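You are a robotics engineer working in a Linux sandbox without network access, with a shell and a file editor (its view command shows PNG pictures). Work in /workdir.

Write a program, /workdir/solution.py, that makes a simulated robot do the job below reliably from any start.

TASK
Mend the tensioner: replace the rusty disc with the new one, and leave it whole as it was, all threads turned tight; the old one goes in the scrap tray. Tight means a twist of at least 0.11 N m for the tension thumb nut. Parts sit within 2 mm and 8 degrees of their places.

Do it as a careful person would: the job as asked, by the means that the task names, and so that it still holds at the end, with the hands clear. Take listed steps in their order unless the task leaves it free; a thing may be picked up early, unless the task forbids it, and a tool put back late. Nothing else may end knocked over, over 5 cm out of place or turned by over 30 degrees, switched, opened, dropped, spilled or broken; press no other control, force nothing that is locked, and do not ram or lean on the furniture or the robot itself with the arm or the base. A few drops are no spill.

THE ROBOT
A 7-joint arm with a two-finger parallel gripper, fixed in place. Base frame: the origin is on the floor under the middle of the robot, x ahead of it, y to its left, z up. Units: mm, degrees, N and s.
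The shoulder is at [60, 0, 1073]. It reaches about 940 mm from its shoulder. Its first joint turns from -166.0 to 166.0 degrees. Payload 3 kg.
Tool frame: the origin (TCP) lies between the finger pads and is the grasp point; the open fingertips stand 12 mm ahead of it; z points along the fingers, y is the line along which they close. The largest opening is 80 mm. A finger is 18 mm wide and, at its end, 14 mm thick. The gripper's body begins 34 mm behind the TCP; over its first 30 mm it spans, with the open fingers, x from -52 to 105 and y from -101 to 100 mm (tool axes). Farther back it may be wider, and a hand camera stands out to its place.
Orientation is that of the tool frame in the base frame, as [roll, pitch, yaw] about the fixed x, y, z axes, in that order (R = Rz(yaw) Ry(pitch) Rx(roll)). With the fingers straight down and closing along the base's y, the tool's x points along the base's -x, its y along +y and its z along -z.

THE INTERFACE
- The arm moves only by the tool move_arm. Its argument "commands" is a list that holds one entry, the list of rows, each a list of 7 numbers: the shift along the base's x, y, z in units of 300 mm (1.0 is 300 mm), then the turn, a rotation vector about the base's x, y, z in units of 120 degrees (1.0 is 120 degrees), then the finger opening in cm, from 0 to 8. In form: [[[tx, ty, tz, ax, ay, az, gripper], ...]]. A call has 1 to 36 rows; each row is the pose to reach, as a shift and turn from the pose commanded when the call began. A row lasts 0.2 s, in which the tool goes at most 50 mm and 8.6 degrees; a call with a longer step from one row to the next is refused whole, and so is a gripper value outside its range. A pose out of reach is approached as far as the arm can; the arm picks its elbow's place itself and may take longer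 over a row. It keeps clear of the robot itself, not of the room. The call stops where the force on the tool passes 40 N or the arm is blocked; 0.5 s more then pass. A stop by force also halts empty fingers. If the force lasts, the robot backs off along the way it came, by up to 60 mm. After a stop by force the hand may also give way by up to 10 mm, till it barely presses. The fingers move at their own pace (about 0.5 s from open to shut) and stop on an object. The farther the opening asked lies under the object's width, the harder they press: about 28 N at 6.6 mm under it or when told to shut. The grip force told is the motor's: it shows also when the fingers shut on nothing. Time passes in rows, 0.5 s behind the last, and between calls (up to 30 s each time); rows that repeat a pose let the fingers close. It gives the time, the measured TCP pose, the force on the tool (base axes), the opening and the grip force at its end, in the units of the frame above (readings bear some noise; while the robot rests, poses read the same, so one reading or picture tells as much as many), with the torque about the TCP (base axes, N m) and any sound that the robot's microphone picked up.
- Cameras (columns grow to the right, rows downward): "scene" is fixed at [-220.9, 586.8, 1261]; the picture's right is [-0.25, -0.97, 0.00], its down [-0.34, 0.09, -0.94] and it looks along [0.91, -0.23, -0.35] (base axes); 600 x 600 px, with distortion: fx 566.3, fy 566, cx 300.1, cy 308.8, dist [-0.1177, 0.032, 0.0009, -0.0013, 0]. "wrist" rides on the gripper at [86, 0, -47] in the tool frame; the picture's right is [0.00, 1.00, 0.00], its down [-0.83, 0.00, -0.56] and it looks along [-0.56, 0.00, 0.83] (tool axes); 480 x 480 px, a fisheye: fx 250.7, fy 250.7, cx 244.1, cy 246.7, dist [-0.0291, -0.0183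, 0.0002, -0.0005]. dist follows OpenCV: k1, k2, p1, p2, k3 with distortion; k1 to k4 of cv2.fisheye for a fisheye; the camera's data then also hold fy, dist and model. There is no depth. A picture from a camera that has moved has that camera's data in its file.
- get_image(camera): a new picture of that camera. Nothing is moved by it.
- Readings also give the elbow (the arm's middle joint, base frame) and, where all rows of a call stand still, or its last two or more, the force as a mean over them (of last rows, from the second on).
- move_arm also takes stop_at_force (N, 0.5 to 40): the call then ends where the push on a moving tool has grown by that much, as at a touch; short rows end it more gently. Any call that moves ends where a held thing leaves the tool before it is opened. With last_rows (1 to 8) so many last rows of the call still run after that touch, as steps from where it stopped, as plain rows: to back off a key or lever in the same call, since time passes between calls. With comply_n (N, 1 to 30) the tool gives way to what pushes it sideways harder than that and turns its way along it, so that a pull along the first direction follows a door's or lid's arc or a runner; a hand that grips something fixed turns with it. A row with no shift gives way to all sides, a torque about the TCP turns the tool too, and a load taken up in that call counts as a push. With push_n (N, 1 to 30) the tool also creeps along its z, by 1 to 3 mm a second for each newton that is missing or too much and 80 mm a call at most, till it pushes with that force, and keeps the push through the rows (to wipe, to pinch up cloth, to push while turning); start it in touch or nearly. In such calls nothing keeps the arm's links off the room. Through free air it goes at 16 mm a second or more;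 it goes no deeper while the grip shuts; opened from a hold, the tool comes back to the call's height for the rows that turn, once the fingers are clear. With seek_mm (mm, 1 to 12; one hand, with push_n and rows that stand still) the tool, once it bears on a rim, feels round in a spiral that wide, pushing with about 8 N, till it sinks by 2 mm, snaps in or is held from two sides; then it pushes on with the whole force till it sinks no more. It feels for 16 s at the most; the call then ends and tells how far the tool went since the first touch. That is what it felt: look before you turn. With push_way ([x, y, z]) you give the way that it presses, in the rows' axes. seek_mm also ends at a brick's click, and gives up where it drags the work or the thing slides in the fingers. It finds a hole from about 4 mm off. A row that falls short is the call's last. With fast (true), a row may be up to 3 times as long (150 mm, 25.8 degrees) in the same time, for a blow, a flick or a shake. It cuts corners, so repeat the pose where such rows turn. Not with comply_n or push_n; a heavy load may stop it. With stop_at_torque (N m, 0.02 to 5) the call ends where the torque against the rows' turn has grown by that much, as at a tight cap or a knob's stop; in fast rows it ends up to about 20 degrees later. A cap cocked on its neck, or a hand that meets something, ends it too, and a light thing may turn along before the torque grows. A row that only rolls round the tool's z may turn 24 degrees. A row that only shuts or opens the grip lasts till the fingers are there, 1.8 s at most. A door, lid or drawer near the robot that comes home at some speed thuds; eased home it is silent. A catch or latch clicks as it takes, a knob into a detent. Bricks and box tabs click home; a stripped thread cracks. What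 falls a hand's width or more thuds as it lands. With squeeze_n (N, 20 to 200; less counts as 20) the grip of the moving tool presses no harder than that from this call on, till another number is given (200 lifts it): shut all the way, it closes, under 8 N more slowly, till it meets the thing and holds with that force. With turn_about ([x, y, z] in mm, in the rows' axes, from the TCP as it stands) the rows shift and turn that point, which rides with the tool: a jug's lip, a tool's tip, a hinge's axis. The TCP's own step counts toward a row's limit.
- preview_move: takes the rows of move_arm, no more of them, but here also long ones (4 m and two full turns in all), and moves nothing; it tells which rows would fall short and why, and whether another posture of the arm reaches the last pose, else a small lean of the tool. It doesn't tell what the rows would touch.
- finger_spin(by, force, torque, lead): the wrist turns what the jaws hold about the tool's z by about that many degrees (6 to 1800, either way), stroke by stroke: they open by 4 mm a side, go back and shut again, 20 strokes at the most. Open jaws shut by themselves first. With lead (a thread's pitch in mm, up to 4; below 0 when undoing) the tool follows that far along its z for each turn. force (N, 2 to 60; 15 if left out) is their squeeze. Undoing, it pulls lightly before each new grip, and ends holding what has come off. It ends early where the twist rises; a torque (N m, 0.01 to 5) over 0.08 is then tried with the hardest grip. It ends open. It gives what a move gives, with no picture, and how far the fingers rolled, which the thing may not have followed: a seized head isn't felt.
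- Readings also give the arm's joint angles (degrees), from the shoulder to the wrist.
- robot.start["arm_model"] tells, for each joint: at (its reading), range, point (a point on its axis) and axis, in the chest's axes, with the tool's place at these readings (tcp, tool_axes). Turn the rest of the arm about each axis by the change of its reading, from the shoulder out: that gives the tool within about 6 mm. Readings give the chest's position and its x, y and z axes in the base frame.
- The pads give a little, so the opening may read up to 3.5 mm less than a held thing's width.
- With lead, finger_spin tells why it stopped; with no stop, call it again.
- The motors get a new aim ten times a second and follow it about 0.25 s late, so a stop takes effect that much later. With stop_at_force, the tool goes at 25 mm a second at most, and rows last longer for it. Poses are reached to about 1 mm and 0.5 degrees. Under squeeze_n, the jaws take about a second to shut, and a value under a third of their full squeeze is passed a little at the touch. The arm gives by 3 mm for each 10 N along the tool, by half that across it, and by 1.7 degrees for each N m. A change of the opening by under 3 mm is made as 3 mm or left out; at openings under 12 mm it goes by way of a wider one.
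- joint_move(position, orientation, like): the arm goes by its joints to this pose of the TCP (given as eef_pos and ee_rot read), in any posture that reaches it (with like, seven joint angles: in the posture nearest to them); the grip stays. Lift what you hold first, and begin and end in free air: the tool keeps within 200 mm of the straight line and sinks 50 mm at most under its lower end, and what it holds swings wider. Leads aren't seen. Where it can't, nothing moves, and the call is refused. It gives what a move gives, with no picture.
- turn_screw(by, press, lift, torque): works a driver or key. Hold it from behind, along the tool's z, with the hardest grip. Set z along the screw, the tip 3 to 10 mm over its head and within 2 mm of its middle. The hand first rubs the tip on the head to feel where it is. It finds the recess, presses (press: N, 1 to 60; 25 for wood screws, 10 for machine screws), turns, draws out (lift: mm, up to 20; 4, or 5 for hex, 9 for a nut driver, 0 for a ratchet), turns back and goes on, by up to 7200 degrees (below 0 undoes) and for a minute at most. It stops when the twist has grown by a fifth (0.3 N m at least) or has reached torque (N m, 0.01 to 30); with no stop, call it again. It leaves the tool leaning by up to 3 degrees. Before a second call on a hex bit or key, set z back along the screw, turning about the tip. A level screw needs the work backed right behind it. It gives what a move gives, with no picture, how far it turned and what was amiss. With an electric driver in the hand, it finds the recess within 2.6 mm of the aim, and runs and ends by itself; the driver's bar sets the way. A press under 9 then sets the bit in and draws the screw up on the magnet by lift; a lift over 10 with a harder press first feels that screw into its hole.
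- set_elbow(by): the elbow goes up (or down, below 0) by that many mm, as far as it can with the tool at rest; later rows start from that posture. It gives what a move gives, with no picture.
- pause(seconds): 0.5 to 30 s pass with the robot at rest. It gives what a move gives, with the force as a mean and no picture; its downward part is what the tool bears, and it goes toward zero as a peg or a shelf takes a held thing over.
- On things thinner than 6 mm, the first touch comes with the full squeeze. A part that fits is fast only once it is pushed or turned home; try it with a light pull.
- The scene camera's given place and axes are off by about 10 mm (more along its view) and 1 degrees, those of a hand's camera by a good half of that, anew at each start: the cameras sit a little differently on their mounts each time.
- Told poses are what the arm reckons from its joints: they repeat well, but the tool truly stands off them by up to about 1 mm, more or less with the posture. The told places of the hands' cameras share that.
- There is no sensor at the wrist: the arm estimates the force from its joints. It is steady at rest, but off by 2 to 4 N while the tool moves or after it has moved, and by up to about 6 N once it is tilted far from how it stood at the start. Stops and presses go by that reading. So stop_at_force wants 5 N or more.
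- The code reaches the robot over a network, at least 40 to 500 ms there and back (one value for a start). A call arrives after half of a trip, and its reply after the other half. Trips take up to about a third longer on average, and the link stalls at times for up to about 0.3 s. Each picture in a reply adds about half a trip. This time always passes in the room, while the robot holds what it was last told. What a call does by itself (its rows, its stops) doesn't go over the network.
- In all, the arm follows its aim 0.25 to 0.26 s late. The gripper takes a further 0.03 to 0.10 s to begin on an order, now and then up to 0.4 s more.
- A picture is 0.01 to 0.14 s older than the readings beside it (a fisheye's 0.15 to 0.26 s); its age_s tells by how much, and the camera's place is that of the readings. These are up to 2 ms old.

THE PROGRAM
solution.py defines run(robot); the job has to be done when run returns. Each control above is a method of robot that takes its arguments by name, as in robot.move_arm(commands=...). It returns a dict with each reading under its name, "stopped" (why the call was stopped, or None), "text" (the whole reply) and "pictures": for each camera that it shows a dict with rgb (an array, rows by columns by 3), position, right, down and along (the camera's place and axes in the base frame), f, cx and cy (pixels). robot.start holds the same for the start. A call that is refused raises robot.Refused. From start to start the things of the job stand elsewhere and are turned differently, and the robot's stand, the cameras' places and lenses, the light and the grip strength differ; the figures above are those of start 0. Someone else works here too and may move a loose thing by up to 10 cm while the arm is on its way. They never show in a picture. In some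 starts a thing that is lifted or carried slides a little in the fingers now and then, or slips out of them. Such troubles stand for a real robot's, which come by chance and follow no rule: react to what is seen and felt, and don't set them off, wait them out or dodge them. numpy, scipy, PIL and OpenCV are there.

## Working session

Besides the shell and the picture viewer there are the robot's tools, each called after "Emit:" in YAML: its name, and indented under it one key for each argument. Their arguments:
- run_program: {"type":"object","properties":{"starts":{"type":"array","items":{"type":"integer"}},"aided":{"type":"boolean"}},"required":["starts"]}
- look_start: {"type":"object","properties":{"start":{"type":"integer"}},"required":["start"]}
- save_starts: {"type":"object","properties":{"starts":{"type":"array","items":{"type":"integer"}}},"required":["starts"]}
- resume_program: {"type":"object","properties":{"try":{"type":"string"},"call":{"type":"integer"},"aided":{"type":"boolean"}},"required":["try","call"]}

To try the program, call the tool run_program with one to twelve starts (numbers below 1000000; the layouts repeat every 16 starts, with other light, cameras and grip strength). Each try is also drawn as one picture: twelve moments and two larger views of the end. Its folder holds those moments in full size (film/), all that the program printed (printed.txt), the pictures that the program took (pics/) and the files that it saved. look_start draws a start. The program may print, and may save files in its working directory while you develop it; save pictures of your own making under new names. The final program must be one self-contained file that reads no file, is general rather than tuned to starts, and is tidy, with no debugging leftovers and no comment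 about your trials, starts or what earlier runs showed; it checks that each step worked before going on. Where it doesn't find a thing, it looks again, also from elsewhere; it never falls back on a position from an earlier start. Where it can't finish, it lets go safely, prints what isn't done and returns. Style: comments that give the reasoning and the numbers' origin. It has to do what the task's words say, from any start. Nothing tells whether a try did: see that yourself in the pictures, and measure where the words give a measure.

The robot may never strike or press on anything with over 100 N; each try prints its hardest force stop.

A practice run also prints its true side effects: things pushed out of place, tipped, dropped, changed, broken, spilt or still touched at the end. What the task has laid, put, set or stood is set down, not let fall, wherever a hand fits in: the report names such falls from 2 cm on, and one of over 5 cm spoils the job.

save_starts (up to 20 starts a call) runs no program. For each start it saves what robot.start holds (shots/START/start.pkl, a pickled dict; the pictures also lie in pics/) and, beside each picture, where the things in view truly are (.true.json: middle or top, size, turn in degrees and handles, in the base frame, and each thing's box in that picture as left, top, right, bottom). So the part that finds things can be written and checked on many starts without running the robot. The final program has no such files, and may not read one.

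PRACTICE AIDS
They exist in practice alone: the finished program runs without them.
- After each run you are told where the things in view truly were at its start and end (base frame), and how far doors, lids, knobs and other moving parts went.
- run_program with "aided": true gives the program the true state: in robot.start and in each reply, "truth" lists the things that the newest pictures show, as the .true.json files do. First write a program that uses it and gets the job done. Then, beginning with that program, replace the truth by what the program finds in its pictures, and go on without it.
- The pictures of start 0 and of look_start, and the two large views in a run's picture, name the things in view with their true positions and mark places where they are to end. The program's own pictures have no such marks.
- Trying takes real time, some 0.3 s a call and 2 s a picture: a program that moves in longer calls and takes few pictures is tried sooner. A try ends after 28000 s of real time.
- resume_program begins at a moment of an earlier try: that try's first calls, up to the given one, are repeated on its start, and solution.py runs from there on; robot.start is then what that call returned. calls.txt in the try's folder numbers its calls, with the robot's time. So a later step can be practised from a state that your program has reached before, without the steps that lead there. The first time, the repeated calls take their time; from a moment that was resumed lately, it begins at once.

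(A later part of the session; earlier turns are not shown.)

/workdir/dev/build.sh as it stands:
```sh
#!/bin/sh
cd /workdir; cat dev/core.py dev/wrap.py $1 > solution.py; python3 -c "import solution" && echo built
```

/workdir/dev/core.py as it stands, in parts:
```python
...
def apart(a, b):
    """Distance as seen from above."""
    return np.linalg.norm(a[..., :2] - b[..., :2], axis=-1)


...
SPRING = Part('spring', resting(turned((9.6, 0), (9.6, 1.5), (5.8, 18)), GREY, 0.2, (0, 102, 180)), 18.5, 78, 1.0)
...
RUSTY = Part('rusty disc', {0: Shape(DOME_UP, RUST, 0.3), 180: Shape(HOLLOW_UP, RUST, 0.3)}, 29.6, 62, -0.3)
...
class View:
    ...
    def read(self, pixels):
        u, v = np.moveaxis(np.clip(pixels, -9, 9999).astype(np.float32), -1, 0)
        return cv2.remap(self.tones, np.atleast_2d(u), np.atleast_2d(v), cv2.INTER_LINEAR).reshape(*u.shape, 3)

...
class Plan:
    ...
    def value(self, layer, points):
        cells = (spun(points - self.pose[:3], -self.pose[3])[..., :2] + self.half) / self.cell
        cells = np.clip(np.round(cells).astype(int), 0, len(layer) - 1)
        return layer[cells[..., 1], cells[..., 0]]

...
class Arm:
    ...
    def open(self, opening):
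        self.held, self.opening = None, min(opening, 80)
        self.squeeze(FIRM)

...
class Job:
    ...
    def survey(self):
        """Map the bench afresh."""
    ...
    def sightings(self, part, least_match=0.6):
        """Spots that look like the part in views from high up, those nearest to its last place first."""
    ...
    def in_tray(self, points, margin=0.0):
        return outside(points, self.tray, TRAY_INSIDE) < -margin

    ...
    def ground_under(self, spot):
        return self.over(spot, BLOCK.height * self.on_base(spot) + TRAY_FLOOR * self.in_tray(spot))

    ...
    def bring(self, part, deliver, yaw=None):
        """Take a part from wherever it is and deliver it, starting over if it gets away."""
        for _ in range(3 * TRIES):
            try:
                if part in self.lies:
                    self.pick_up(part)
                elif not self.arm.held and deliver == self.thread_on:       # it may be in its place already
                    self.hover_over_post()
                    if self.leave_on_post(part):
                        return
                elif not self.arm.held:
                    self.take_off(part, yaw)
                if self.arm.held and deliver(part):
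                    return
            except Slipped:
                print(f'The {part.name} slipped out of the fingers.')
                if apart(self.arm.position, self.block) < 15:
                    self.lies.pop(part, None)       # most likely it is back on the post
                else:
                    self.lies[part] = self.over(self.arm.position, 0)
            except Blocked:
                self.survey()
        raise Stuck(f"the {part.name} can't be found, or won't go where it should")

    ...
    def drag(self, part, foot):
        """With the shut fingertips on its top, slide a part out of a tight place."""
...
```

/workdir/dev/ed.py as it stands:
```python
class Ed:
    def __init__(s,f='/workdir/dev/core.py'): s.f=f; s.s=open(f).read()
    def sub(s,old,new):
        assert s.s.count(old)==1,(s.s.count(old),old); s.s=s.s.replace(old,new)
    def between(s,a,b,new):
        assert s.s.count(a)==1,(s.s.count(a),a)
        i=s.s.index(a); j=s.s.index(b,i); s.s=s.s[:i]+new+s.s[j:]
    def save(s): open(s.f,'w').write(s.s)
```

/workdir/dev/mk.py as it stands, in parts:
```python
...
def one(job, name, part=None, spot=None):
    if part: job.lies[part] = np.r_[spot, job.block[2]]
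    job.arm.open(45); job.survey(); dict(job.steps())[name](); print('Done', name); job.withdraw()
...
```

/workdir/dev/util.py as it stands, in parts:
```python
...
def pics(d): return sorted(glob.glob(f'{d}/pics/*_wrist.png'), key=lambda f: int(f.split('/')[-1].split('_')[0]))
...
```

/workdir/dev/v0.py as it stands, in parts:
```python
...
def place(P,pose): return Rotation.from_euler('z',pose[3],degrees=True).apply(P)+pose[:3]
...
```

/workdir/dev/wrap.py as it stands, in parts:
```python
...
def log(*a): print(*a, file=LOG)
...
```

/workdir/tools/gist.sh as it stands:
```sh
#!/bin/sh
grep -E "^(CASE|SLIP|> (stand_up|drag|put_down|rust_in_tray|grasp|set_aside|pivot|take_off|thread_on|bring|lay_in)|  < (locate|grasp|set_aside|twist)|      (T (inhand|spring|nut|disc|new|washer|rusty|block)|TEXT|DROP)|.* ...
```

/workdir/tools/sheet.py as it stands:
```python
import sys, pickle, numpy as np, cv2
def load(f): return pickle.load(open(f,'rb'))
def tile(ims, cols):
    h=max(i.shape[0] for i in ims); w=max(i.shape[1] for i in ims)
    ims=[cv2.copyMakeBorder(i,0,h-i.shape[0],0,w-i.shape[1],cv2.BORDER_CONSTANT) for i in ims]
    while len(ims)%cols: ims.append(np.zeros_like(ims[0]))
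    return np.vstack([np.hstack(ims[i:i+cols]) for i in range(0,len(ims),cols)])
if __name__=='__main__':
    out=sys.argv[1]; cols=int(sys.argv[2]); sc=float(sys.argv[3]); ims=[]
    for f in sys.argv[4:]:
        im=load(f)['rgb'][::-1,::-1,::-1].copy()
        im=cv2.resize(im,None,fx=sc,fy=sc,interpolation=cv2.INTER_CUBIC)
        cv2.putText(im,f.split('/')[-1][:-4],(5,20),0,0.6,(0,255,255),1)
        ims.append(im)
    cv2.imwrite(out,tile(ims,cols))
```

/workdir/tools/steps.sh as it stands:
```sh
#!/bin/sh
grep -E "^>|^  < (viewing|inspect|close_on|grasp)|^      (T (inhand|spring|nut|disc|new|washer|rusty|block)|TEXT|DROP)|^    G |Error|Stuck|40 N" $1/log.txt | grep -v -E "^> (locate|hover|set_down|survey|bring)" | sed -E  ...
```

```bash
cd /workdir; d=$(ls -d runs/037*); cat $d/printed.txt | tail -3; sh tools/steps.sh $d | grep -v "^ G\|viewing" | tail -n +8 | head -50
```

```text
  File "solution.py", line 883, in bring
    raise Stuck(f"the {part.name} can't be found, or won't go where it should")
<run_path>.Stuck: the rusty disc can't be found, or won't go where it should
> pick_up rusty disc
> inspect rusty disc [680. 414. 819.9]
> drag rusty disc [649.5 418.7 823.9]
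 T rusty [653. 422. 826.] yaw 56.0 tilt 180
 T rusty [671. 414. 826.] yaw 56.0 tilt 180
> pick_up rusty disc
> inspect rusty disc [684.2 398.7 823.9]
> inspect rusty disc [670.2 411.9 827.9]
> inspect rusty disc [668.2 412.9 827.9]
> inspect rusty disc [671.4 411. 827.9]
> inspect rusty disc [670.9 413. 827.9]
> inspect rusty disc [666.8 414.4 827.9]
 < inspect [671.7 413.6 823.9] tilt 0 head 0 match 0.67
> grasp rusty disc 
 < close_on False
 < grasp False
> pick_up rusty disc
> inspect rusty disc [671.7 413.6 823.9]
> inspect rusty disc [670.2 412.1 827.9]
> inspect rusty disc [668.5 413.4 827.9]
 < inspect [671.9 413.9 823.9] tilt 0 head 0 match 0.72
> grasp rusty disc 
 < close_on False
 < grasp False
> pick_up rusty disc
> inspect rusty disc [671.9 413.9 823.9]
 < inspect [673. 414.2 823.9] tilt 0 head 0 match 0.67
> grasp rusty disc 
> drag rusty disc [673. 414.2 823.9]
 #172 t=886.2 move_a 9 {'push_n': 5} p=[686.6, 405.9, 841.0] r=[179.8, 0.0, -105.6] ez=119
 < grasp False
> pick_up rusty disc
> inspect rusty disc [685.1 407.2 823.9]
> inspect rusty disc [670.5 413.1 827.9]
> inspect rusty disc [669.3 414.5 827.9]
> inspect rusty disc [672.4 412.3 827.9]
> inspect rusty disc [670.3 413.4 827.9]
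> inspect rusty disc [673.9 416.4 827.9]
> drag rusty disc [669.8 412.5 823.9]
 T rusty [684. 412. 826.] yaw 56.0 tilt 180
> pick_up rusty disc
> inspect rusty disc [683.4 408.9 823.9]
 < inspect [684.5 411.8 823.9] tilt 0 head 0 match 0.93
> grasp rusty disc 
 < close_on False
 < grasp False
> pick_up rusty disc
> inspect rusty disc [684.5 411.8 823.9]
 < inspect [684.9 411.9 823.9] tilt 0 head 0 match 0.88
> grasp rusty disc 
```

```bash
cd /workdir; d=runs/037_start20; grep -E -A11 "^> drag" $d/log.txt | grep -v "fit\|viewing" | sed -E 's/ +/ /g' | cut -c1-140 | head -30;  grep -n "T tray" $d/log.txt; python - <<'E'
import sys; sys.path.insert(0,'dev')
from util import *
P=pics('runs/037_start20'); L=open('runs/037_start20/log.txt').read().split('\n')
ks=[]
for i,l in enumerate(L):
    if l.startswith('> inspect'):
        q=[int(x.split()[-1]) for x in L[i:i+9] if ' picture ' in x]; ks.append(q[:2])
print(ks)
sel=[ks[1][0],ks[2][0],ks[2][1],ks[6][1],ks[-1][0],ks[-1][1]]
ims=[cv2.resize(cv2.imread(P[k])[::-1,::-1][150:470,80:400],(400,400),interpolation=cv2.INTER_CUBIC) for k in sel]
cv2.imwrite('view/a.png',np.vstack([np.hstack(ims[:3]),np.hstack(ims[3:])]))
E
```

```text
> drag rusty disc [649.5 418.7 823.9]
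 #38 t=662.3 move_a 3 {'squeeze_n': 60.0} p=[576.7, 504.5, 960.0] r=[179.9, -0.1, -135.5] ez=1265 w=0.0 F=[0.2, 1.7, 0.2] Tz=0.06 
 #39 t=664.3 move_a 7 p=[576.0, 504.3, 960.3] r=[180.0, 0.1, 179.8] ez=1271 w=0.0 F=[0.8, 1.9, 0.7] Tz=-0.01 
 #40 t=665.9 move_a 5 p=[653.3, 415.9, 959.3] r=[-179.9, 0.1, -180.0] ez=1268 w=0.0 F=[1.0, 1.2, 0.8] Tz=0.12 
 #41 t=670.4 move_a 19 {'stop_at_force': 7.0} p=[652.9, 416.6, 866.4] r=[-179.9, 0.1, -180.0] ez=1234 w=0.0 F=[0.8, 1.7, 0.4] Tz=0.03 
 #42 t=674.8 move_a 19 {'stop_at_force': 7.0} p=[653.4, 417.3, 841.2] r=[180.0, 0.2, -180.0] ez=1222 w=0.0 F=[-0.2, -0.3, 5.8] Tz=0.12 
 T rusty [653. 422. 826.] yaw 56.0 tilt 180
 #43 t=679.1 move_a 18 {'push_n': 5} p=[687.4, 396.8, 841.2] r=[179.9, 0.0, 180.0] ez=1205 w=0.0 F=[-0.3, 1.8, 7.5] Tz=0.29 
 T rusty [671. 414. 826.] yaw 56.0 tilt 180
 T tray [701. 400. 832.] yaw -71.0 tilt 0
> pick_up rusty disc
 #44 t=680.3 move_a 3 p=[687.0, 396.9, 881.7] r=[-179.9, 0.1, 180.0] ez=1224 w=0.0 F=[0.6, 1.9, 0.0] Tz=0.03 
--
> drag rusty disc [673. 414.2 823.9]
 #166 t=869.4 move_a 3 {'squeeze_n': 60.0} p=[672.9, 414.0, 902.8] r=[-179.8, 0.0, -135.2] ez=1230 w=0.0 F=[1.4, 3.0, 2.1] Tz=0.03 
 #167 t=871.6 move_a 8 p=[576.6, 504.5, 960.3] r=[-179.7, 0.0, -135.2] ez=1266 w=0.0 F=[2.5, 1.9, -1.0] Tz=0.12 
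 #168 t=873.2 move_a 5 p=[577.1, 504.5, 959.4] r=[179.8, -0.1, -105.4] ez=1261 w=0.0 F=[2.0, 2.2, -0.1] Tz=0.22 
 #169 t=874.9 move_a 5 p=[677.0, 412.0, 959.7] r=[179.8, -0.1, -105.6] ez=1242 w=0.0 F=[0.5, 2.1, 0.1] Tz=-0.05 
 #170 t=879.3 move_a 19 {'stop_at_force': 7.0} p=[676.1, 412.3, 866.0] r=[179.8, -0.1, -105.6] ez=1209 w=0.0 F=[0.7, 1.5, 0.9] Tz=0.15 
 #171 t=883.8 move_a 19 {'stop_at_force': 7.0} p=[676.9, 412.7, 840.9] r=[-180.0, 0.1, -105.6] ez=1197 w=0.0 F=[-0.3, 3.1, 6.2] Tz=0.0 
 #172 t=886.2 move_a 9 {'push_n': 5} p=[686.6, 405.9, 841.0] r=[179.8, 0.0, -105.6] ez=1191 w=0.0 F=[1.7, 2.5, 2.1] Tz=0.16 stopped in row 9
 T tray [705. 400. 832.] yaw -71.0 tilt 0
 < grasp False
> pick_up rusty disc
 #173 t=887.5 move_a 3 p=[686.0, 406.3, 885.3] r=[179.9, 0.0, -105.6] ez=1212 w=0.0 F=[0.7, 2.3, 2.7] Tz=-0.02 
--
> drag rusty disc [669.8 412.5 823.9]
 #246 t=998.5 move_a 3 {'squeeze_n': 60.0} p=[576.3, 504.1, 960.3] r=[179.9, 0.0, -135.3] ez=1265 w=0.0 F=[0.7, 1.9, 0.2] Tz=0.01 
 #247 t=1000.2 move_a 5 p=[576.4, 504.6, 959.8] r=[-180.0, 0.1, -104.9] ez=1261 w=0.0 F=[0.3, 1.0, 0.9] Tz=-0.02 
 #248 t=1001.8 move_a 5 p=[674.2, 410.7, 960.1] r=[-180.0, 0.1, -105.1] ez=1244 w=0.0 F=[1.3, 4.3, 0.3] Tz=0.04 
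7:      T tray [685. 406. 832.] yaw -71.0 tilt 0
60:      T tray [701. 400. 832.] yaw -71.0 tilt 0
221:      T tray [705. 400. 832.] yaw -71.0 tilt 0
380:      T tray [710. 389. 832.] yaw -71.0 tilt 0
429:      T tray [710. 391. 832.] yaw -71.0 tilt 0
[[2, 3], [9, 10], [11, 12], [14, 15], [17, 18], [20, 21], [23, 24], [25, 26], [28, 29], [31, 32], [33, 34], [35, 36], [37, 38], [40, 41], [43, 44], [46, 47], [49, 50], [52, 53], [54, 55], [56, 57], [58, 59], [60, 61], [62, 63], [64, 65]]Traceback (most recent call last):
  File "<stdin>", line 10, in <module>
IndexError: list index out of range
```

View /workdir/view/a.png

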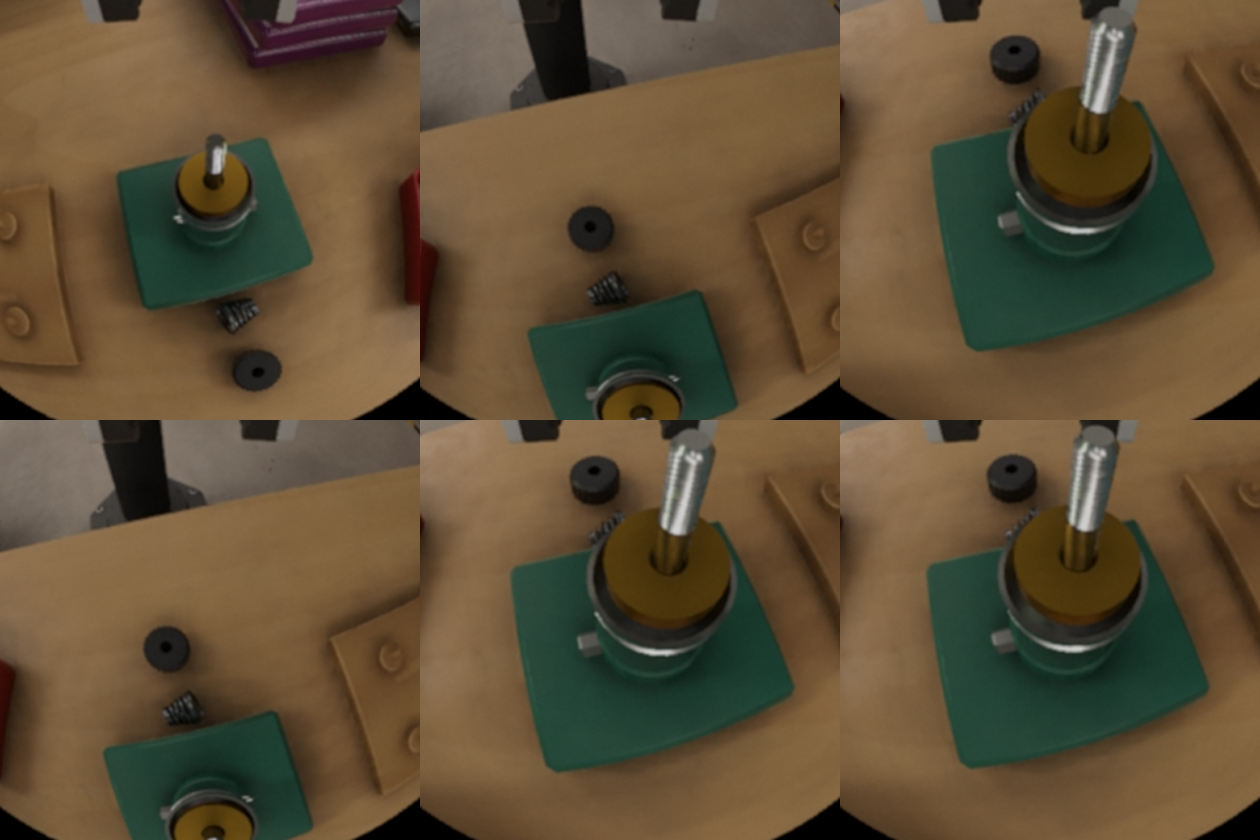

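```bash
cd /workdir; export OMP_NUM_THREADS=1; cat > /tmp/e6.py <<'E'
import sys; sys.path.insert(0,'dev')
from ed import Ed
e=Ed()
e.sub('''class Blocked(Stuck):''','''class Cramped(Exception):
    """The part lies too close to something to be recognised or gripped."""


class Blocked(Stuck):''')
e.sub('''            # Half hidden, or leaning on something, it isn't recognised till it has been moved into the open.
            for spot in self.sightings(part, 0.35):
                if apart(spot, self.lies[part]) < 120 and self.plan.value(self.to_tall, spot) > 40:
                    self.drag(part, self.ground_under(spot))
                    return
''','''            for spot in self.sightings(part, 0.35):     # half hidden, or leaning on something, it matches poorly
                if apart(spot, self.lies[part]) < 120 and self.plan.value(self.to_tall, spot) > 40:
                    self.lies[part] = self.ground_under(spot)
                    raise Cramped
''')
e.sub('''            self.drag(part, foot)
            return False''','''            raise Cramped''')
e.sub('''    def drag(self, part, foot):
        """With the shut fingertips on its top, slide a part out of a tight place."""
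        self.bumps = []
''','''    def drag(self, part):
        """With the shut fingertips on its top, slide a part out of a tight place."""
        foot, self.bumps = self.lies[part], []
''')
e.sub('''        self.lies[part] = end
''','''        self.lies[part] = end
        self.survey()
''')
e.sub('''            except Blocked:
                self.survey()
''','''            except Cramped:
                if part is RUSTY and self.in_tray(self.lies[part]):
                    return      # it has slipped to where it belongs
                self.drag(part)
            except Blocked:
                self.survey()
''')
e.save()
E
python /tmp/e6.py; 
cat > dev/x_case.py <<'E'

def trial(job): one(job, 'take off the spring', SPRING, [519, 445])
E
python dev/mk.py runs/031_start26 413 dev/x_case.py
```

```text
[576.2, 434.4, 820.0, 135.0] [492.9, 362.9, 820.0, 48.1] {'NEW': [461.5, 493.0, 840.0], 'NUT': [405.8, 419.4, 820.0]}
```

Emit:
resume_program:
  try: "031_start26"
  call: 413
  aided: true

```text
start 26: the program ran to its end; ended at 1431 s after 182 calls; force stops 0; side effects: none; picture: runs/038_start26/film.png
truly, at the start (base frame, mm): disc middle [462.0, 493.0, 842.0], turned -45.0 degrees; disc middle [576.0, 435.0, 889.0], turned -45.0 degrees; release washer middle [576.0, 435.0, 895.0], turned -45.0 degrees; beehive spring middle [576.0, 435.0, 907.0], turned -45.0 degrees; tension thumb nut middle [576.0, 435.0, 923.0], turned -45.0 degrees; rusty disc middle [576.0, 435.0, 884.0], turned -45.0 degrees; scrap tray top [494.0, 363.0, 824.0], turned -132.0 degrees; tensioner leaflet middle [795.0, 147.0, 953.0], turned -43.0 degrees
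truly, at the end (base frame, mm): disc middle [462.0, 493.0, 842.0], turned -45.0 degrees; disc middle [576.0, 435.0, 889.0], turned -45.0 degrees; release washer middle [577.0, 435.0, 895.0], turned -45.0 degrees; beehive spring middle [597.0, 329.0, 829.0], turned 169.0 degrees; tension thumb nut middle [406.0, 420.0, 827.0], turned -45.0 degrees; rusty disc middle [576.0, 435.0, 884.0], turned -45.0 degrees; scrap tray top [492.0, 362.0, 824.0], turned -131.0 degrees; tensioner block middle [576.0, 435.0, 874.0], turned -45.0 degrees; scrap tray middle [492.0, 362.0, 832.0], turned -131.0 degrees; belt pack middle [813.0, 488.0, 875.0], turned -39.0 degrees; belt pack middle [813.0, 488.0, 853.0], turned -42.0 degrees; belt pack middle [813.0, 488.0, 831.0], turned -45.0 degrees; pegboard middle [442.0, 555.0, 833.0], turned -45.0 degrees; belt pack middle [940.0, 361.0, 831.0], turned -49.0 degrees
Done take off the spring
```

```bash
cd /workdir; d=$(ls -d runs/038*); cat $d/printed.txt | tail -3; sh tools/steps.sh $d | grep -v "^ G\|viewing" | tail -n +8 | head -70; grep -c . runs/031_start26/log.txt; sh tools/gist.sh runs/031_start26 90 | sed -n '14,200p' | grep -v "finger\|inhand" | head -70
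```

```text
Done take off the spring
> pick_up spring
> inspect spring [519. 445. 820.]
> inspect spring [497.6 444.7 828. ]
> inspect spring [781.2 393.5 828. ]
> inspect spring [646.3 49.6 828. ]
> inspect spring [504.7 442. 828. ]
> inspect spring [502.1 445.7 828. ]
> inspect spring [683.4 -44. 828. ]
> inspect spring [503.7 439.7 828. ]
> inspect spring [504.7 444.1 828. ]
> inspect spring [525.1 203. 828. ]
> inspect spring [773. 471.5 828. ]
> drag spring
 T spring [483. 445. 829.] yaw -117.0 tilt 0
> pick_up spring
> inspect spring [457.2 443.9 820. ]
> inspect spring [479.8 442.9 828. ]
> inspect spring [776.6 381.5 828. ]
> inspect spring [604.7 39.3 828. ]
> inspect spring [650.3 0.1 828. ]
> inspect spring [476.7 445.5 828. ]
 < inspect [482.6 445.1 820. ] tilt 0 head 0 match 0.75
> grasp spring [135. 150. 165. 180. 195. 210. 225. 240. 255. 270. 285. 300. 315. 330. 345.
 T inhand spring [ 0. 0.3 -3.3 1. ]
 < close_on True
 < grasp True
> set_aside spring
> put_down spring 225.00
 T spring [597. 329. 829.] yaw 169.0 tilt 0
> inspect spring [596.5 327.8 820. ]
 < inspect [596.1 327.7 820. ] tilt 0 head 0 match 0.90
> withdraw
660
 T nut [576. 435. 927.] yaw -44.0 tilt 0
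 T nut [576. 435. 929.] yaw -44.0 tilt 0
> set_aside thumb nut
 T nut [406. 420. 827.] yaw -45.0 tilt 0
 < locate [405.8 419.4 820. ] tilt 0 head 0 match 0.99
 < set_aside True
> bring spring .
> take_off spring None
> set_aside spring
 #86 t=346.9 move_a 11 p=[589.2, 547.5, 910.1] r=[179.8, -0.1, -135.0] ez=1213 w=12.5 F=[-
 TEXT heard: thud
 T spring [584. 521. 832.] yaw -23.0 tilt 133
 T spring [593. 514. 828.] yaw -75.0 tilt 101
 < locate [593.9 509.6 820. ] tilt 102 head 105 match 0.89
> stand_up spring [593.9 509.6 820. ] tilt 102 head 105 match 0.89
> grasp spring (285.01)
 < grasp False
 < locate [594.3 509.9 820. ] tilt 102 head 107 match 0.93
> stand_up spring [594.3 509.9 820. ] tilt 102 head 107 match 0.93
> grasp spring (285.01)
 < grasp False
 < locate [594.1 509.6 820. ] tilt 102 head 107 match 0.90
> stand_up spring [594.1 509.6 820. ] tilt 102 head 107 match 0.90
> grasp spring (285.01)
 < grasp False
 < locate [594. 509.9 820. ] tilt 102 head 107 match 0.93
> stand_up spring [594. 509.9 820. ] tilt 102 head 107 match 0.93
> grasp spring (285.01)
 < grasp True
> set_aside spring 390.01
 DROP spring near [ 7. 134.5 90. ]
 TEXT heard: thud
 T spring [579. 538. 830.] yaw 133.0 tilt 95
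 T spring [572. 541. 828.] yaw 130.0 tilt 101
> take_off spring None
> take_off spring None
 < locate [575.2 544.8 820. ] tilt 102 head 231 match 0.85
> stand_up spring [575.2 544.8 820. ] tilt 102 head 231 match 0.85
> grasp spring (225.01)
 < grasp True
> set_aside spring 225.01
 T spring [580. 565. 828.] yaw 130.0 tilt 101
 < set_aside False
 < locate [582.7 568.1 820. ] tilt 102 head 228 match 0.72
> stand_up spring [582.7 568.1 820. ] tilt 102 head 228 match 0.72
> grasp spring (225.01) -21.00
 < grasp True
> set_aside spring 375.01 54.00
 DROP spring near [-38.2 7.6 140. ]
 TEXT heard: thud
 T spring [503. 444. 828.] yaw -114.0 tilt 101
 < locate [498.2 446.3 820. ] tilt 102 head 322 match 0.81
> stand_up spring [498.2 446.3 820. ] tilt 102 head 322 match 0.81
> grasp spring (135.01 315.01)
 < grasp False
```

```bash
cd /workdir; export OMP_NUM_THREADS=1; sed -i 's/for _ in range(3 \* TRIES):/for _ in range(4 * TRIES):/' dev/core.py; sh dev/build.sh dev/x_drop.py
```

```text
built
```

Emit:
run_program:
  starts: [48,49,50,51,52,53,54,55,56,57,58,59]
  aided: true

```text
start 48: the program ran to its end; ended at 1395 s after 552 calls; force stops 0; side effects: none; picture: runs/039_start48/film.png
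truly, at the start (base frame, mm): disc middle [426.0, 670.0, 842.0], turned -45.0 degrees; disc middle [541.0, 612.0, 889.0], turned -45.0 degrees; release washer middle [541.0, 612.0, 895.0], turned -45.0 degrees; beehive spring middle [541.0, 612.0, 907.0], turned -45.0 degrees; tension thumb nut middle [541.0, 612.0, 923.0], turned -45.0 degrees; rusty disc middle [541.0, 612.0, 884.0], turned -45.0 degrees; scrap tray top [581.0, 445.0, 824.0], turned -65.0 degrees
truly, at the end (base frame, mm): disc middle [542.0, 611.0, 884.0], turned -46.0 degrees; disc middle [542.0, 611.0, 889.0], turned -48.0 degrees; release washer middle [542.0, 611.0, 895.0], turned -138.0 degrees; beehive spring middle [542.0, 611.0, 907.0], turned -48.0 degrees; tension thumb nut middle [542.0, 611.0, 923.0], turned -72.0 degrees; rusty disc middle [581.0, 446.0, 826.0], turned -48.0 degrees; scrap tray top [581.0, 445.0, 824.0], turned -65.0 degrees; tensioner block middle [542.0, 611.0, 874.0], turned -47.0 degrees; scrap tray middle [581.0, 445.0, 832.0], turned -65.0 degrees; pegboard middle [388.0, 732.0, 833.0], turned -46.0 degrees; belt pack middle [778.0, 665.0, 875.0], turned -39.0 degrees; belt pack middle [778.0, 665.0, 853.0], turned -42.0 degrees; belt pack middle [778.0, 665.0, 831.0], turned -45.0 degrees; belt pack middle [905.0, 537.0, 831.0], turned -49.0 degrees; polythene tube middle [351.0, 921.0, 820.0], its own corners [[227.0, 909.0, 820.0], [328.0, 799.0, 820.0], [475.0, 934.0, 820.0], [374.0, 1044.0, 820.0]], 100% lying open
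The spring slipped out of the fingers.
The washer slipped out of the fingers.
The washer slipped out of the fingers.
The new disc slipped out of the fingers.
The good disc slipped out of the fingers.
Done: the new disc is in, the nut is tight and the rusty disc lies in the tray.

start 49: the program ran to its end; ended at 2254 s after 1080 calls; force stops 0; side effects: none; picture: runs/039_start49/film.png
truly, at the start (base frame, mm): disc middle [532.0, 564.0, 842.0], turned -45.0 degrees; disc middle [647.0, 506.0, 889.0], turned -45.0 degrees; release washer middle [647.0, 506.0, 895.0], turned -45.0 degrees; beehive spring middle [647.0, 506.0, 907.0], turned -45.0 degrees; tension thumb nut middle [647.0, 506.0, 923.0], turned -45.0 degrees; rusty disc middle [647.0, 506.0, 884.0], turned -45.0 degrees; scrap tray top [716.0, 359.0, 824.0], turned -50.0 degrees
truly, at the end (base frame, mm): disc middle [647.0, 506.0, 884.0], turned -45.0 degrees; disc middle [647.0, 506.0, 889.0], turned -27.0 degrees; release washer middle [647.0, 506.0, 895.0], turned -45.0 degrees; beehive spring middle [431.0, 458.0, 828.0], turned 175.0 degrees; tension thumb nut middle [583.0, 442.0, 827.0], turned -44.0 degrees; rusty disc middle [716.0, 358.0, 826.0], turned -45.0 degrees; scrap tray top [716.0, 359.0, 824.0], turned -50.0 degrees; tensioner block middle [647.0, 506.0, 874.0], turned -45.0 degrees; scrap tray middle [716.0, 359.0, 832.0], turned -50.0 degrees; pegboard middle [513.0, 626.0, 833.0], turned -45.0 degrees; belt pack middle [884.0, 559.0, 875.0], turned -39.0 degrees; belt pack middle [884.0, 559.0, 853.0], turned -42.0 degrees; belt pack middle [884.0, 559.0, 831.0], turned -45.0 degrees; polythene tube middle [460.0, 813.0, 820.0],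 its own corners [[336.0, 795.0, 820.0], [442.0, 689.0, 820.0], [583.0, 831.0, 820.0], [477.0, 937.0, 820.0]], 100% lying open; belt pack middle [1011.0, 431.0, 831.0], turned -49.0 degrees
The washer slipped out of the fingers.
The good disc slipped out of the fingers.
The good disc slipped out of the fingers.
The good disc slipped out of the fingers.
The new disc slipped out of the fingers.
The good disc slipped out of the fingers.
The good disc slipped out of the fingers.
The spring slipped out of the fingers.
Stopped: the spring can't be found, or won't go where it should.  Not done: fit the spring; screw the thumb nut on tight.

start 50: the program ran to its end; ended at 958 s after 333 calls; force stops 1, the hardest at 40 N; side effects: none; picture: runs/039_start50/film.png
truly, at the start (base frame, mm): disc middle [320.0, 564.0, 842.0], turned -45.0 degrees; disc middle [435.0, 506.0, 889.0], turned -45.0 degrees; release washer middle [435.0, 506.0, 895.0], turned -45.0 degrees; beehive spring middle [435.0, 506.0, 907.0], turned -45.0 degrees; tension thumb nut middle [435.0, 506.0, 923.0], turned -45.0 degrees; rusty disc middle [435.0, 506.0, 884.0], turned -45.0 degrees; scrap tray top [510.0, 372.0, 824.0], turned -54.0 degrees; scrap tray middle [510.0, 372.0, 832.0], turned -54.0 degrees; tensioner block middle [435.0, 506.0, 874.0], turned -45.0 degrees
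truly, at the end (base frame, mm): disc middle [435.0, 505.0, 884.0], turned -45.0 degrees; disc middle [435.0, 505.0, 889.0], turned -45.0 degrees; release washer middle [435.0, 505.0, 895.0], turned -45.0 degrees; beehive spring middle [436.0, 505.0, 907.0], turned -46.0 degrees; tension thumb nut middle [435.0, 505.0, 923.0], turned -63.0 degrees; rusty disc middle [512.0, 372.0, 826.0], turned -45.0 degrees; scrap tray top [510.0, 372.0, 824.0], turned -54.0 degrees; tensioner block middle [435.0, 505.0, 874.0], turned -45.0 degrees; scrap tray middle [510.0, 372.0, 832.0], turned -54.0 degrees; pegboard middle [301.0, 625.0, 833.0], turned -45.0 degrees; belt pack middle [672.0, 559.0, 875.0], turned -39.0 degrees; belt pack middle [672.0, 559.0, 853.0], turned -42.0 degrees; belt pack middle [672.0, 559.0, 831.0], turned -45.0 degrees; polythene tube middle [247.0, 813.0, 820.0], its own corners [[124.0, 795.0, 820.0], [230.0, 689.0, 820.0], [371.0, 831.0, 820.0], [265.0, 937.0, 820.0]], 100% lying open; belt pack middle [799.0, 431.0, 831.0], turned -49.0 degrees
The new disc slipped out of the fingers.
Done: the new disc is in, the nut is tight and the rusty disc lies in the tray.

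start 51: the program ran to its end; ended at 1599 s after 796 calls; force stops 0; side effects: tension spring on the floor; picture: runs/039_start51/film.png
truly, at the start (base frame, mm): disc middle [426.0, 528.0, 842.0], turned -45.0 degrees; disc middle [541.0, 470.0, 889.0], turned -45.0 degrees; release washer middle [541.0, 470.0, 895.0], turned -45.0 degrees; beehive spring middle [541.0, 470.0, 907.0], turned -45.0 degrees; tension thumb nut middle [541.0, 470.0, 923.0], turned -45.0 degrees; rusty disc middle [541.0, 470.0, 884.0], turned -45.0 degrees; scrap tray top [689.0, 361.0, 824.0], turned -41.0 degrees; tensioner leaflet middle [837.0, 94.0, 953.0], turned -48.0 degrees
truly, at the end (base frame, mm): disc middle [426.0, 528.0, 842.0], turned -45.0 degrees; disc middle [541.0, 470.0, 889.0], turned -45.0 degrees; release washer middle [541.0, 470.0, 895.0], turned -47.0 degrees; tension thumb nut middle [477.0, 407.0, 827.0], turned -44.0 degrees; rusty disc middle [541.0, 470.0, 884.0], turned -45.0 degrees; scrap tray top [689.0, 361.0, 824.0], turned -41.0 degrees; tensioner block middle [541.0, 470.0, 874.0], turned -45.0 degrees; pegboard middle [407.0, 590.0, 833.0], turned -45.0 degrees; scrap tray middle [689.0, 361.0, 832.0], turned -41.0 degrees; belt pack middle [778.0, 523.0, 875.0], turned -39.0 degrees; belt pack middle [778.0, 523.0, 853.0], turned -42.0 degrees; belt pack middle [778.0, 523.0, 831.0], turned -45.0 degrees; polythene tube middle [354.0, 778.0, 820.0], its own corners [[230.0, 760.0, 820.0], [336.0, 654.0, 820.0], [477.0, 795.0, 820.0], [371.0, 902.0, 820.0]], 100% lying open; belt pack middle [905.0, 396.0, 831.0], turned -49.0 degrees
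The thumb nut slipped out of the fingers.
The spring slipped out of the fingers.
The spring slipped out of the fingers.
The spring slipped out of the fingers.
Stopped: the spring can't be found, or won't go where it should.  Not done: take off the spring; take off the washer; take off the good disc; lay the rusty disc in the scrap tray; fit the new disc; fit the good disc; fit the washer; fit the spring; screw the thumb nut on tight.

start 52: the program ran to its end; ended at 913 s after 324 calls; force stops 0; side effects: none; picture: runs/039_start52/film.png
truly, at the start (base frame, mm): disc middle [462.0, 564.0, 842.0], turned -45.0 degrees; disc middle [576.0, 506.0, 889.0], turned -45.0 degrees; release washer middle [576.0, 506.0, 895.0], turned -45.0 degrees; beehive spring middle [576.0, 506.0, 907.0], turned -45.0 degrees; tension thumb nut middle [576.0, 506.0, 923.0], turned -45.0 degrees; rusty disc middle [576.0, 506.0, 884.0], turned -45.0 degrees; scrap tray top [685.0, 406.0, 824.0], turned -71.0 degrees; tensioner block middle [576.0, 506.0, 874.0], turned -45.0 degrees; pegboard middle [442.0, 626.0, 833.0], turned -45.0 degrees
truly, at the end (base frame, mm): 
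Done: the new disc is in, the nut is tight and the rusty disc lies in the tray.

start 53: the program ran to its end; ended at 1120 s after 441 calls; force stops 0; side effects: none; picture: runs/039_start53/film.png
truly, at the start (base frame, mm): disc middle [426.0, 599.0, 842.0], turned -45.0 degrees; disc middle [541.0, 541.0, 889.0], turned -45.0 degrees; release washer middle [541.0, 541.0, 895.0], turned -45.0 degrees; beehive spring middle [541.0, 541.0, 907.0], turned -45.0 degrees; tension thumb nut middle [541.0, 541.0, 923.0], turned -45.0 degrees; rusty disc middle [541.0, 541.0, 884.0], turned -45.0 degrees; scrap tray top [605.0, 372.0, 824.0], turned -66.0 degrees; pegboard middle [407.0, 661.0, 833.0], turned -45.0 degrees
truly, at the end (base frame, mm): 
The washer slipped out of the fingers.
The rusty disc slipped out of the fingers.
The good disc slipped out of the fingers.
Done: the new disc is in, the nut is tight and the rusty disc lies in the tray.

start 54: the program ran to its end; ended at 1030 s after 440 calls; force stops 0; side effects: none; picture: runs/039_start54/film.png
truly, at the start (base frame, mm): disc middle [320.0, 634.0, 842.0], turned -45.0 degrees; disc middle [435.0, 576.0, 889.0], turned -45.0 degrees; release washer middle [435.0, 576.0, 895.0], turned -45.0 degrees; beehive spring middle [435.0, 576.0, 907.0], turned -45.0 degrees; tension thumb nut middle [435.0, 576.0, 923.0], turned -45.0 degrees; rusty disc middle [435.0, 576.0, 884.0], turned -45.0 degrees; scrap tray top [579.0, 464.0, 824.0], turned -24.0 degrees; tensioner leaflet middle [740.0, 202.0, 953.0], turned -45.0 degrees
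truly, at the end (base frame, mm): 
The good disc slipped out of the fingers.
The good disc slipped out of the fingers.
The good disc slipped out of the fingers.
Done: the new disc is in, the nut is tight and the rusty disc lies in the tray.

start 55: the program ran to its end; ended at 1075 s after 455 calls; force stops 0; side effects: none; picture: runs/039_start55/film.png
truly, at the start (base frame, mm): disc middle [391.0, 634.0, 842.0], turned -45.0 degrees; disc middle [506.0, 576.0, 889.0], turned -45.0 degrees; release washer middle [506.0, 576.0, 895.0], turned -45.0 degrees; beehive spring middle [506.0, 576.0, 907.0], turned -45.0 degrees; tension thumb nut middle [506.0, 576.0, 923.0], turned -45.0 degrees; rusty disc middle [506.0, 576.0, 884.0], turned -45.0 degrees; scrap tray top [584.0, 469.0, 824.0], turned -71.0 degrees; pegboard middle [371.0, 697.0, 833.0], turned -45.0 degrees; tensioner block middle [506.0, 576.0, 874.0], turned -45.0 degrees
truly, at the end (base frame, mm): 
The good disc slipped out of the fingers.
The washer slipped out of the fingers.
The washer slipped out of the fingers.
The thumb nut slipped out of the fingers.
Done: the new disc is in, the nut is tight and the rusty disc lies in the tray.

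start 56: the program ran to its end; ended at 905 s after 358 calls; force stops 0; side effects: none; picture: runs/039_start56/film.png
truly, at the start (base frame, mm): disc middle [391.0, 705.0, 842.0], turned -45.0 degrees; disc middle [506.0, 647.0, 889.0], turned -45.0 degrees; release washer middle [506.0, 647.0, 895.0], turned -45.0 degrees; beehive spring middle [506.0, 647.0, 907.0], turned -45.0 degrees; tension thumb nut middle [506.0, 647.0, 923.0], turned -45.0 degrees; rusty disc middle [506.0, 647.0, 884.0], turned -45.0 degrees; scrap tray top [566.0, 525.0, 824.0], turned -47.0 degrees
truly, at the end (base frame, mm): disc middle [505.0, 647.0, 884.0], turned -45.0 degrees; disc middle [506.0, 647.0, 889.0], turned -45.0 degrees; release washer middle [506.0, 647.0, 895.0], turned -45.0 degrees; beehive spring middle [506.0, 647.0, 907.0], turned -45.0 degrees; tension thumb nut middle [506.0, 647.0, 923.0], turned -63.0 degrees; rusty disc middle [566.0, 524.0, 826.0], turned -45.0 degrees; scrap tray top [566.0, 526.0, 824.0], turned -47.0 degrees; tensioner block middle [506.0, 647.0, 874.0], turned -45.0 degrees; scrap tray middle [566.0, 526.0, 832.0], turned -47.0 degrees; pegboard middle [371.0, 767.0, 833.0], turned -45.0 degrees; belt pack middle [742.0, 700.0, 875.0], turned -39.0 degrees; belt pack middle [742.0, 700.0, 853.0], turned -42.0 degrees; belt pack middle [742.0, 700.0, 831.0], turned -45.0 degrees; polythene tube middle [318.0, 955.0, 820.0], its own corners [[194.0, 937.0, 820.0], [301.0, 831.0, 820.0], [442.0, 972.0, 820.0], [336.0, 1078.0, 820.0]], 100% lying open; belt pack middle [870.0, 573.0, 831.0], turned -49.0 degrees
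The good disc slipped out of the fingers.
The washer slipped out of the fingers.
Done: the new disc is in, the nut is tight and the rusty disc lies in the tray.

start 57: the program ran to its end; ended at 1035 s after 357 calls; force stops 0; side effects: none; picture: runs/039_start57/film.png
truly, at the start (base frame, mm): disc middle [391.0, 493.0, 842.0], turned -45.0 degrees; disc middle [506.0, 435.0, 889.0], turned -45.0 degrees; release washer middle [506.0, 435.0, 895.0], turned -45.0 degrees; beehive spring middle [506.0, 435.0, 907.0], turned -45.0 degrees; tension thumb nut middle [506.0, 435.0, 923.0], turned -45.0 degrees; rusty disc middle [506.0, 435.0, 884.0], turned -45.0 degrees; scrap tray top [528.0, 256.0, 824.0], turned -33.0 degrees; scrap tray middle [528.0, 256.0, 832.0], turned -33.0 degrees; tensioner leaflet middle [812.0, 75.0, 953.0], turned -45.0 degrees
truly, at the end (base frame, mm): 
The thumb nut slipped out of the fingers.
The good disc slipped out of the fingers.
The spring slipped out of the fingers.
Done: the new disc is in, the nut is tight and the rusty disc lies in the tray.

start 58: the program ran to its end; ended at 1039 s after 492 calls; force stops 0; side effects: none; picture: runs/039_start58/film.png
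truly, at the start (base frame, mm): disc middle [462.0, 493.0, 842.0], turned -45.0 degrees; disc middle [576.0, 435.0, 889.0], turned -45.0 degrees; release washer middle [576.0, 435.0, 895.0], turned -45.0 degrees; beehive spring middle [576.0, 435.0, 907.0], turned -45.0 degrees; tension thumb nut middle [576.0, 435.0, 923.0], turned -45.0 degrees; rusty disc middle [576.0, 435.0, 884.0], turned -45.0 degrees; scrap tray top [494.0, 363.0, 824.0], turned -132.0 degrees; scrap tray middle [494.0, 363.0, 832.0], turned -132.0 degrees; pegboard middle [442.0, 555.0, 833.0], turned -45.0 degrees; tensioner block middle [576.0, 435.0, 874.0], turned -45.0 degrees
truly, at the end (base frame, mm): disc middle [576.0, 435.0, 884.0], turned -44.0 degrees; disc middle [576.0, 435.0, 889.0], turned -46.0 degrees; release washer middle [536.0, 328.0, 827.0], turned -175.0 degrees; beehive spring middle [590.0, 549.0, 829.0], turned -45.0 degrees; tension thumb nut middle [406.0, 422.0, 827.0], turned -46.0 degrees; rusty disc middle [555.0, 349.0, 826.0], turned -22.0 degrees; scrap tray top [534.0, 326.0, 824.0], turned -128.0 degrees; scrap tray middle [534.0, 326.0, 832.0], turned -128.0 degrees; tensioner block middle [576.0, 435.0, 874.0], turned -45.0 degrees; tensioner leaflet middle [795.0, 147.0, 953.0], turned -43.0 degrees; pegboard middle [442.0, 555.0, 833.0], turned -45.0 degrees; belt pack middle [813.0, 488.0, 875.0], turned -39.0 degrees; belt pack middle [813.0, 488.0, 853.0], turned -42.0 degrees
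The good disc slipped out of the fingers.
The washer slipped out of the fingers.
Stopped: the arm can't get through.  Not done: fit the washer; fit the spring; screw the thumb nut on tight.

start 59: the program ran to its end; ended at 1410 s after 618 calls; force stops 0; side effects: none; picture: runs/039_start59/film.png
truly, at the start (base frame, mm): disc middle [356.0, 670.0, 842.0], turned -45.0 degrees; disc middle [470.0, 612.0, 889.0], turned -45.0 degrees; release washer middle [470.0, 612.0, 895.0], turned -45.0 degrees; beehive spring middle [470.0, 612.0, 907.0], turned -45.0 degrees; tension thumb nut middle [470.0, 612.0, 923.0], turned -45.0 degrees; rusty disc middle [470.0, 612.0, 884.0], turned -45.0 degrees; scrap tray top [555.0, 500.0, 824.0], turned -25.0 degrees
truly, at the end (base frame, mm): disc middle [470.0, 612.0, 884.0], turned -55.0 degrees; disc middle [470.0, 612.0, 889.0], turned -44.0 degrees; release washer middle [470.0, 612.0, 895.0], turned -45.0 degrees; beehive spring middle [469.0, 612.0, 907.0], turned -45.0 degrees; tension thumb nut middle [470.0, 612.0, 923.0], turned -62.0 degrees; rusty disc middle [555.0, 500.0, 826.0], turned -45.0 degrees; scrap tray top [554.0, 501.0, 824.0], turned -25.0 degrees; tensioner block middle [470.0, 612.0, 874.0], turned -45.0 degrees; scrap tray middle [554.0, 501.0, 832.0], turned -25.0 degrees; pegboard middle [328.0, 749.0, 833.0], turned -45.0 degrees; belt pack middle [707.0, 665.0, 875.0], turned -39.0 degrees; belt pack middle [707.0, 665.0, 853.0], turned -42.0 degrees; belt pack middle [707.0, 665.0, 831.0], turned -45.0 degrees; belt pack middle [834.0, 537.0, 831.0], turned -49.0 degrees; polythene tube middle [274.0, 925.0, 820.0], its own corners [[150.0, 911.0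, 820.0], [253.0, 802.0, 820.0], [399.0, 939.0, 820.0], [296.0, 1048.0, 820.0]], 100% lying open
The washer slipped out of the fingers.
The washer slipped out of the fingers.
The washer slipped out of the fingers.
The new disc slipped out of the fingers.
The new disc slipped out of the fingers.
The good disc slipped out of the fingers.
Done: the new disc is in, the nut is tight and the rusty disc lies in the tray.
```

```bash
cd /workdir
for s in 49 51; do echo == $s; n=$(grep -n "DROP spring" runs/039_start$s/log.txt | head -1 | cut -d: -f1); mkdir -p /tmp/t$s; tail -n +$n runs/039_start$s/log.txt > /tmp/t$s/log.txt; sh tools/steps.sh /tmp/t$s 80 | grep -v "viewing" | head -52; done
```

```text
== 49
 DROP spring near [-17.2 -5. 140. ]
 TEXT heard: thud
 T spring [490. 432. 833.] yaw 116.0 tilt 102
 T spring [431. 458. 828.] yaw 175.0 tilt 101
> leave_on_post spring
 < close_on False
 < close_on False
> pick_up spring
> inspect spring [764.2 94. 828. ]
> inspect spring [1118.6 408.7 828. ]
> leave_on_post spring
 < close_on False
 < close_on False
> pick_up spring
> inspect spring [759.9 116.3 828. ]
> inspect spring [1133.7 377.6 828. ]
> inspect spring [857.8 457.1 828. ]
> inspect spring [833.9 538.9 828. ]
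> inspect spring [1119.4 410.4 828. ]
> leave_on_post spring
 < close_on False
 < close_on False
> pick_up spring
> inspect spring [760.2 115.6 828. ]
> inspect spring [865.3 447.6 828. ]
> inspect spring [1134.4 377.2 828. ]
> inspect spring [835.9 540.3 828. ]
> inspect spring [1117.1 408. 828. ]
> leave_on_post spring
 < close_on False
 < close_on False
> pick_up spring
> inspect spring [759.7 113.3 828. ]
> inspect spring [1135.2 378.3 828. ]
> inspect spring [829.3 531.8 828. ]
> inspect spring [1120.7 411.4 828. ]
> leave_on_post spring
 < close_on False
 < close_on False
> pick_up spring
> inspect spring [757.6 118.1 828. ]
> inspect spring [1135.3 378.3 828. ]
> inspect spring [1120.3 410. 828. ]
> leave_on_post spring
 < close_on False
 < close_on False
> pick_up spring
> inspect spring [761.3 97.2 828. ]
> inspect spring [1119.2 410.2 828. ]
> leave_on_post spring
 < close_on False
 < close_on False
== 51
 DROP spring near [ 5.4 -88.8 140. ]
 TEXT heard: thud
 T spring [522. 411. 829.] yaw 58.0 tilt 102
> pick_up spring
> inspect spring [546.8 364.2 820. ]
> inspect spring [523.7 417.2 828. ]
> inspect spring [759.2 417.2 828. ]
> inspect spring [519.8 419.2 828. ]
> inspect spring [522.6 419.3 828. ]
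> inspect spring [774.6 436.7 828. ]
> inspect spring [864.8 212.5 828. ]
> inspect spring [526.4 419.6 828. ]
> inspect spring [522.2 420.1 828. ]
> drag spring
 T spring [522. 380. 828.] yaw 61.0 tilt 101
> pick_up spring
> inspect spring [523.2 376.7 820. ]
 G [523.2 383.1 820. ] tilt 102 head 238 match 0.78 both 0.60 z 819.1
 < inspect [523.2 383.1 820. ] tilt 102 head 238 match 0.78
> stand_up spring [523.2 383.1 820. ] tilt 102 head 238 match 0.78
> grasp spring (240.88) -21.00
 T inhand spring [ -2.2 -4. -6.5 101. ]
 < close_on True
 < grasp True
> put_down spring 375.88 54.00
 T inhand spring [-2.7 -6.2 -4.1 80. ]
 T inhand spring [ 7.1 1.4 -4.7 80. ]
 T inhand spring [ 7.1 1.8 2.8 26. ]
 T spring [390. 435. 828.] yaw -166.0 tilt 101
> pick_up spring
> inspect spring [413.7 442.5 820. ]
> inspect spring [392.4 435.7 828. ]
 G [394.1 437.3 820. ] tilt 102 head 196 match 0.81 both 0.64 z 820.5
 G [394.1 437.3 820. ] tilt 102 head 196 match 0.83 both 0.65 z 820.5
 < inspect [394.1 437.3 820. ] tilt 102 head 196 match 0.83
> stand_up spring [394.1 437.3 820. ] tilt 102 head 196 match 0.83
> grasp spring (195.88) -21.00
 T inhand spring [ -4. -1.3 -6.6 101. ]
 < close_on True
 < grasp True
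> put_down spring 375.88 54.00
 DROP spring near [-147. -33.4 87.4]
 T spring [352. 422. 828.] yaw 110.0 tilt 101
> pick_up spring
> inspect spring [394. 437.4 820. ]
> inspect spring [272.8 451.1 828. ]
> inspect spring [495.2 22.1 828. ]
> inspect spring [864.4 291.9 828. ]
> inspect spring [347.4 422.1 828. ]
 G [347.1 422. 820. ] tilt 102 head 8 match 0.90 both 0.86 z 820.5
 G [347.1 422. 820. ] tilt 102 head 8 match 0.90 both 0.86 z 820.4
 < inspect [347.1 422. 820. ] tilt 102 head 8 match 0.90
```

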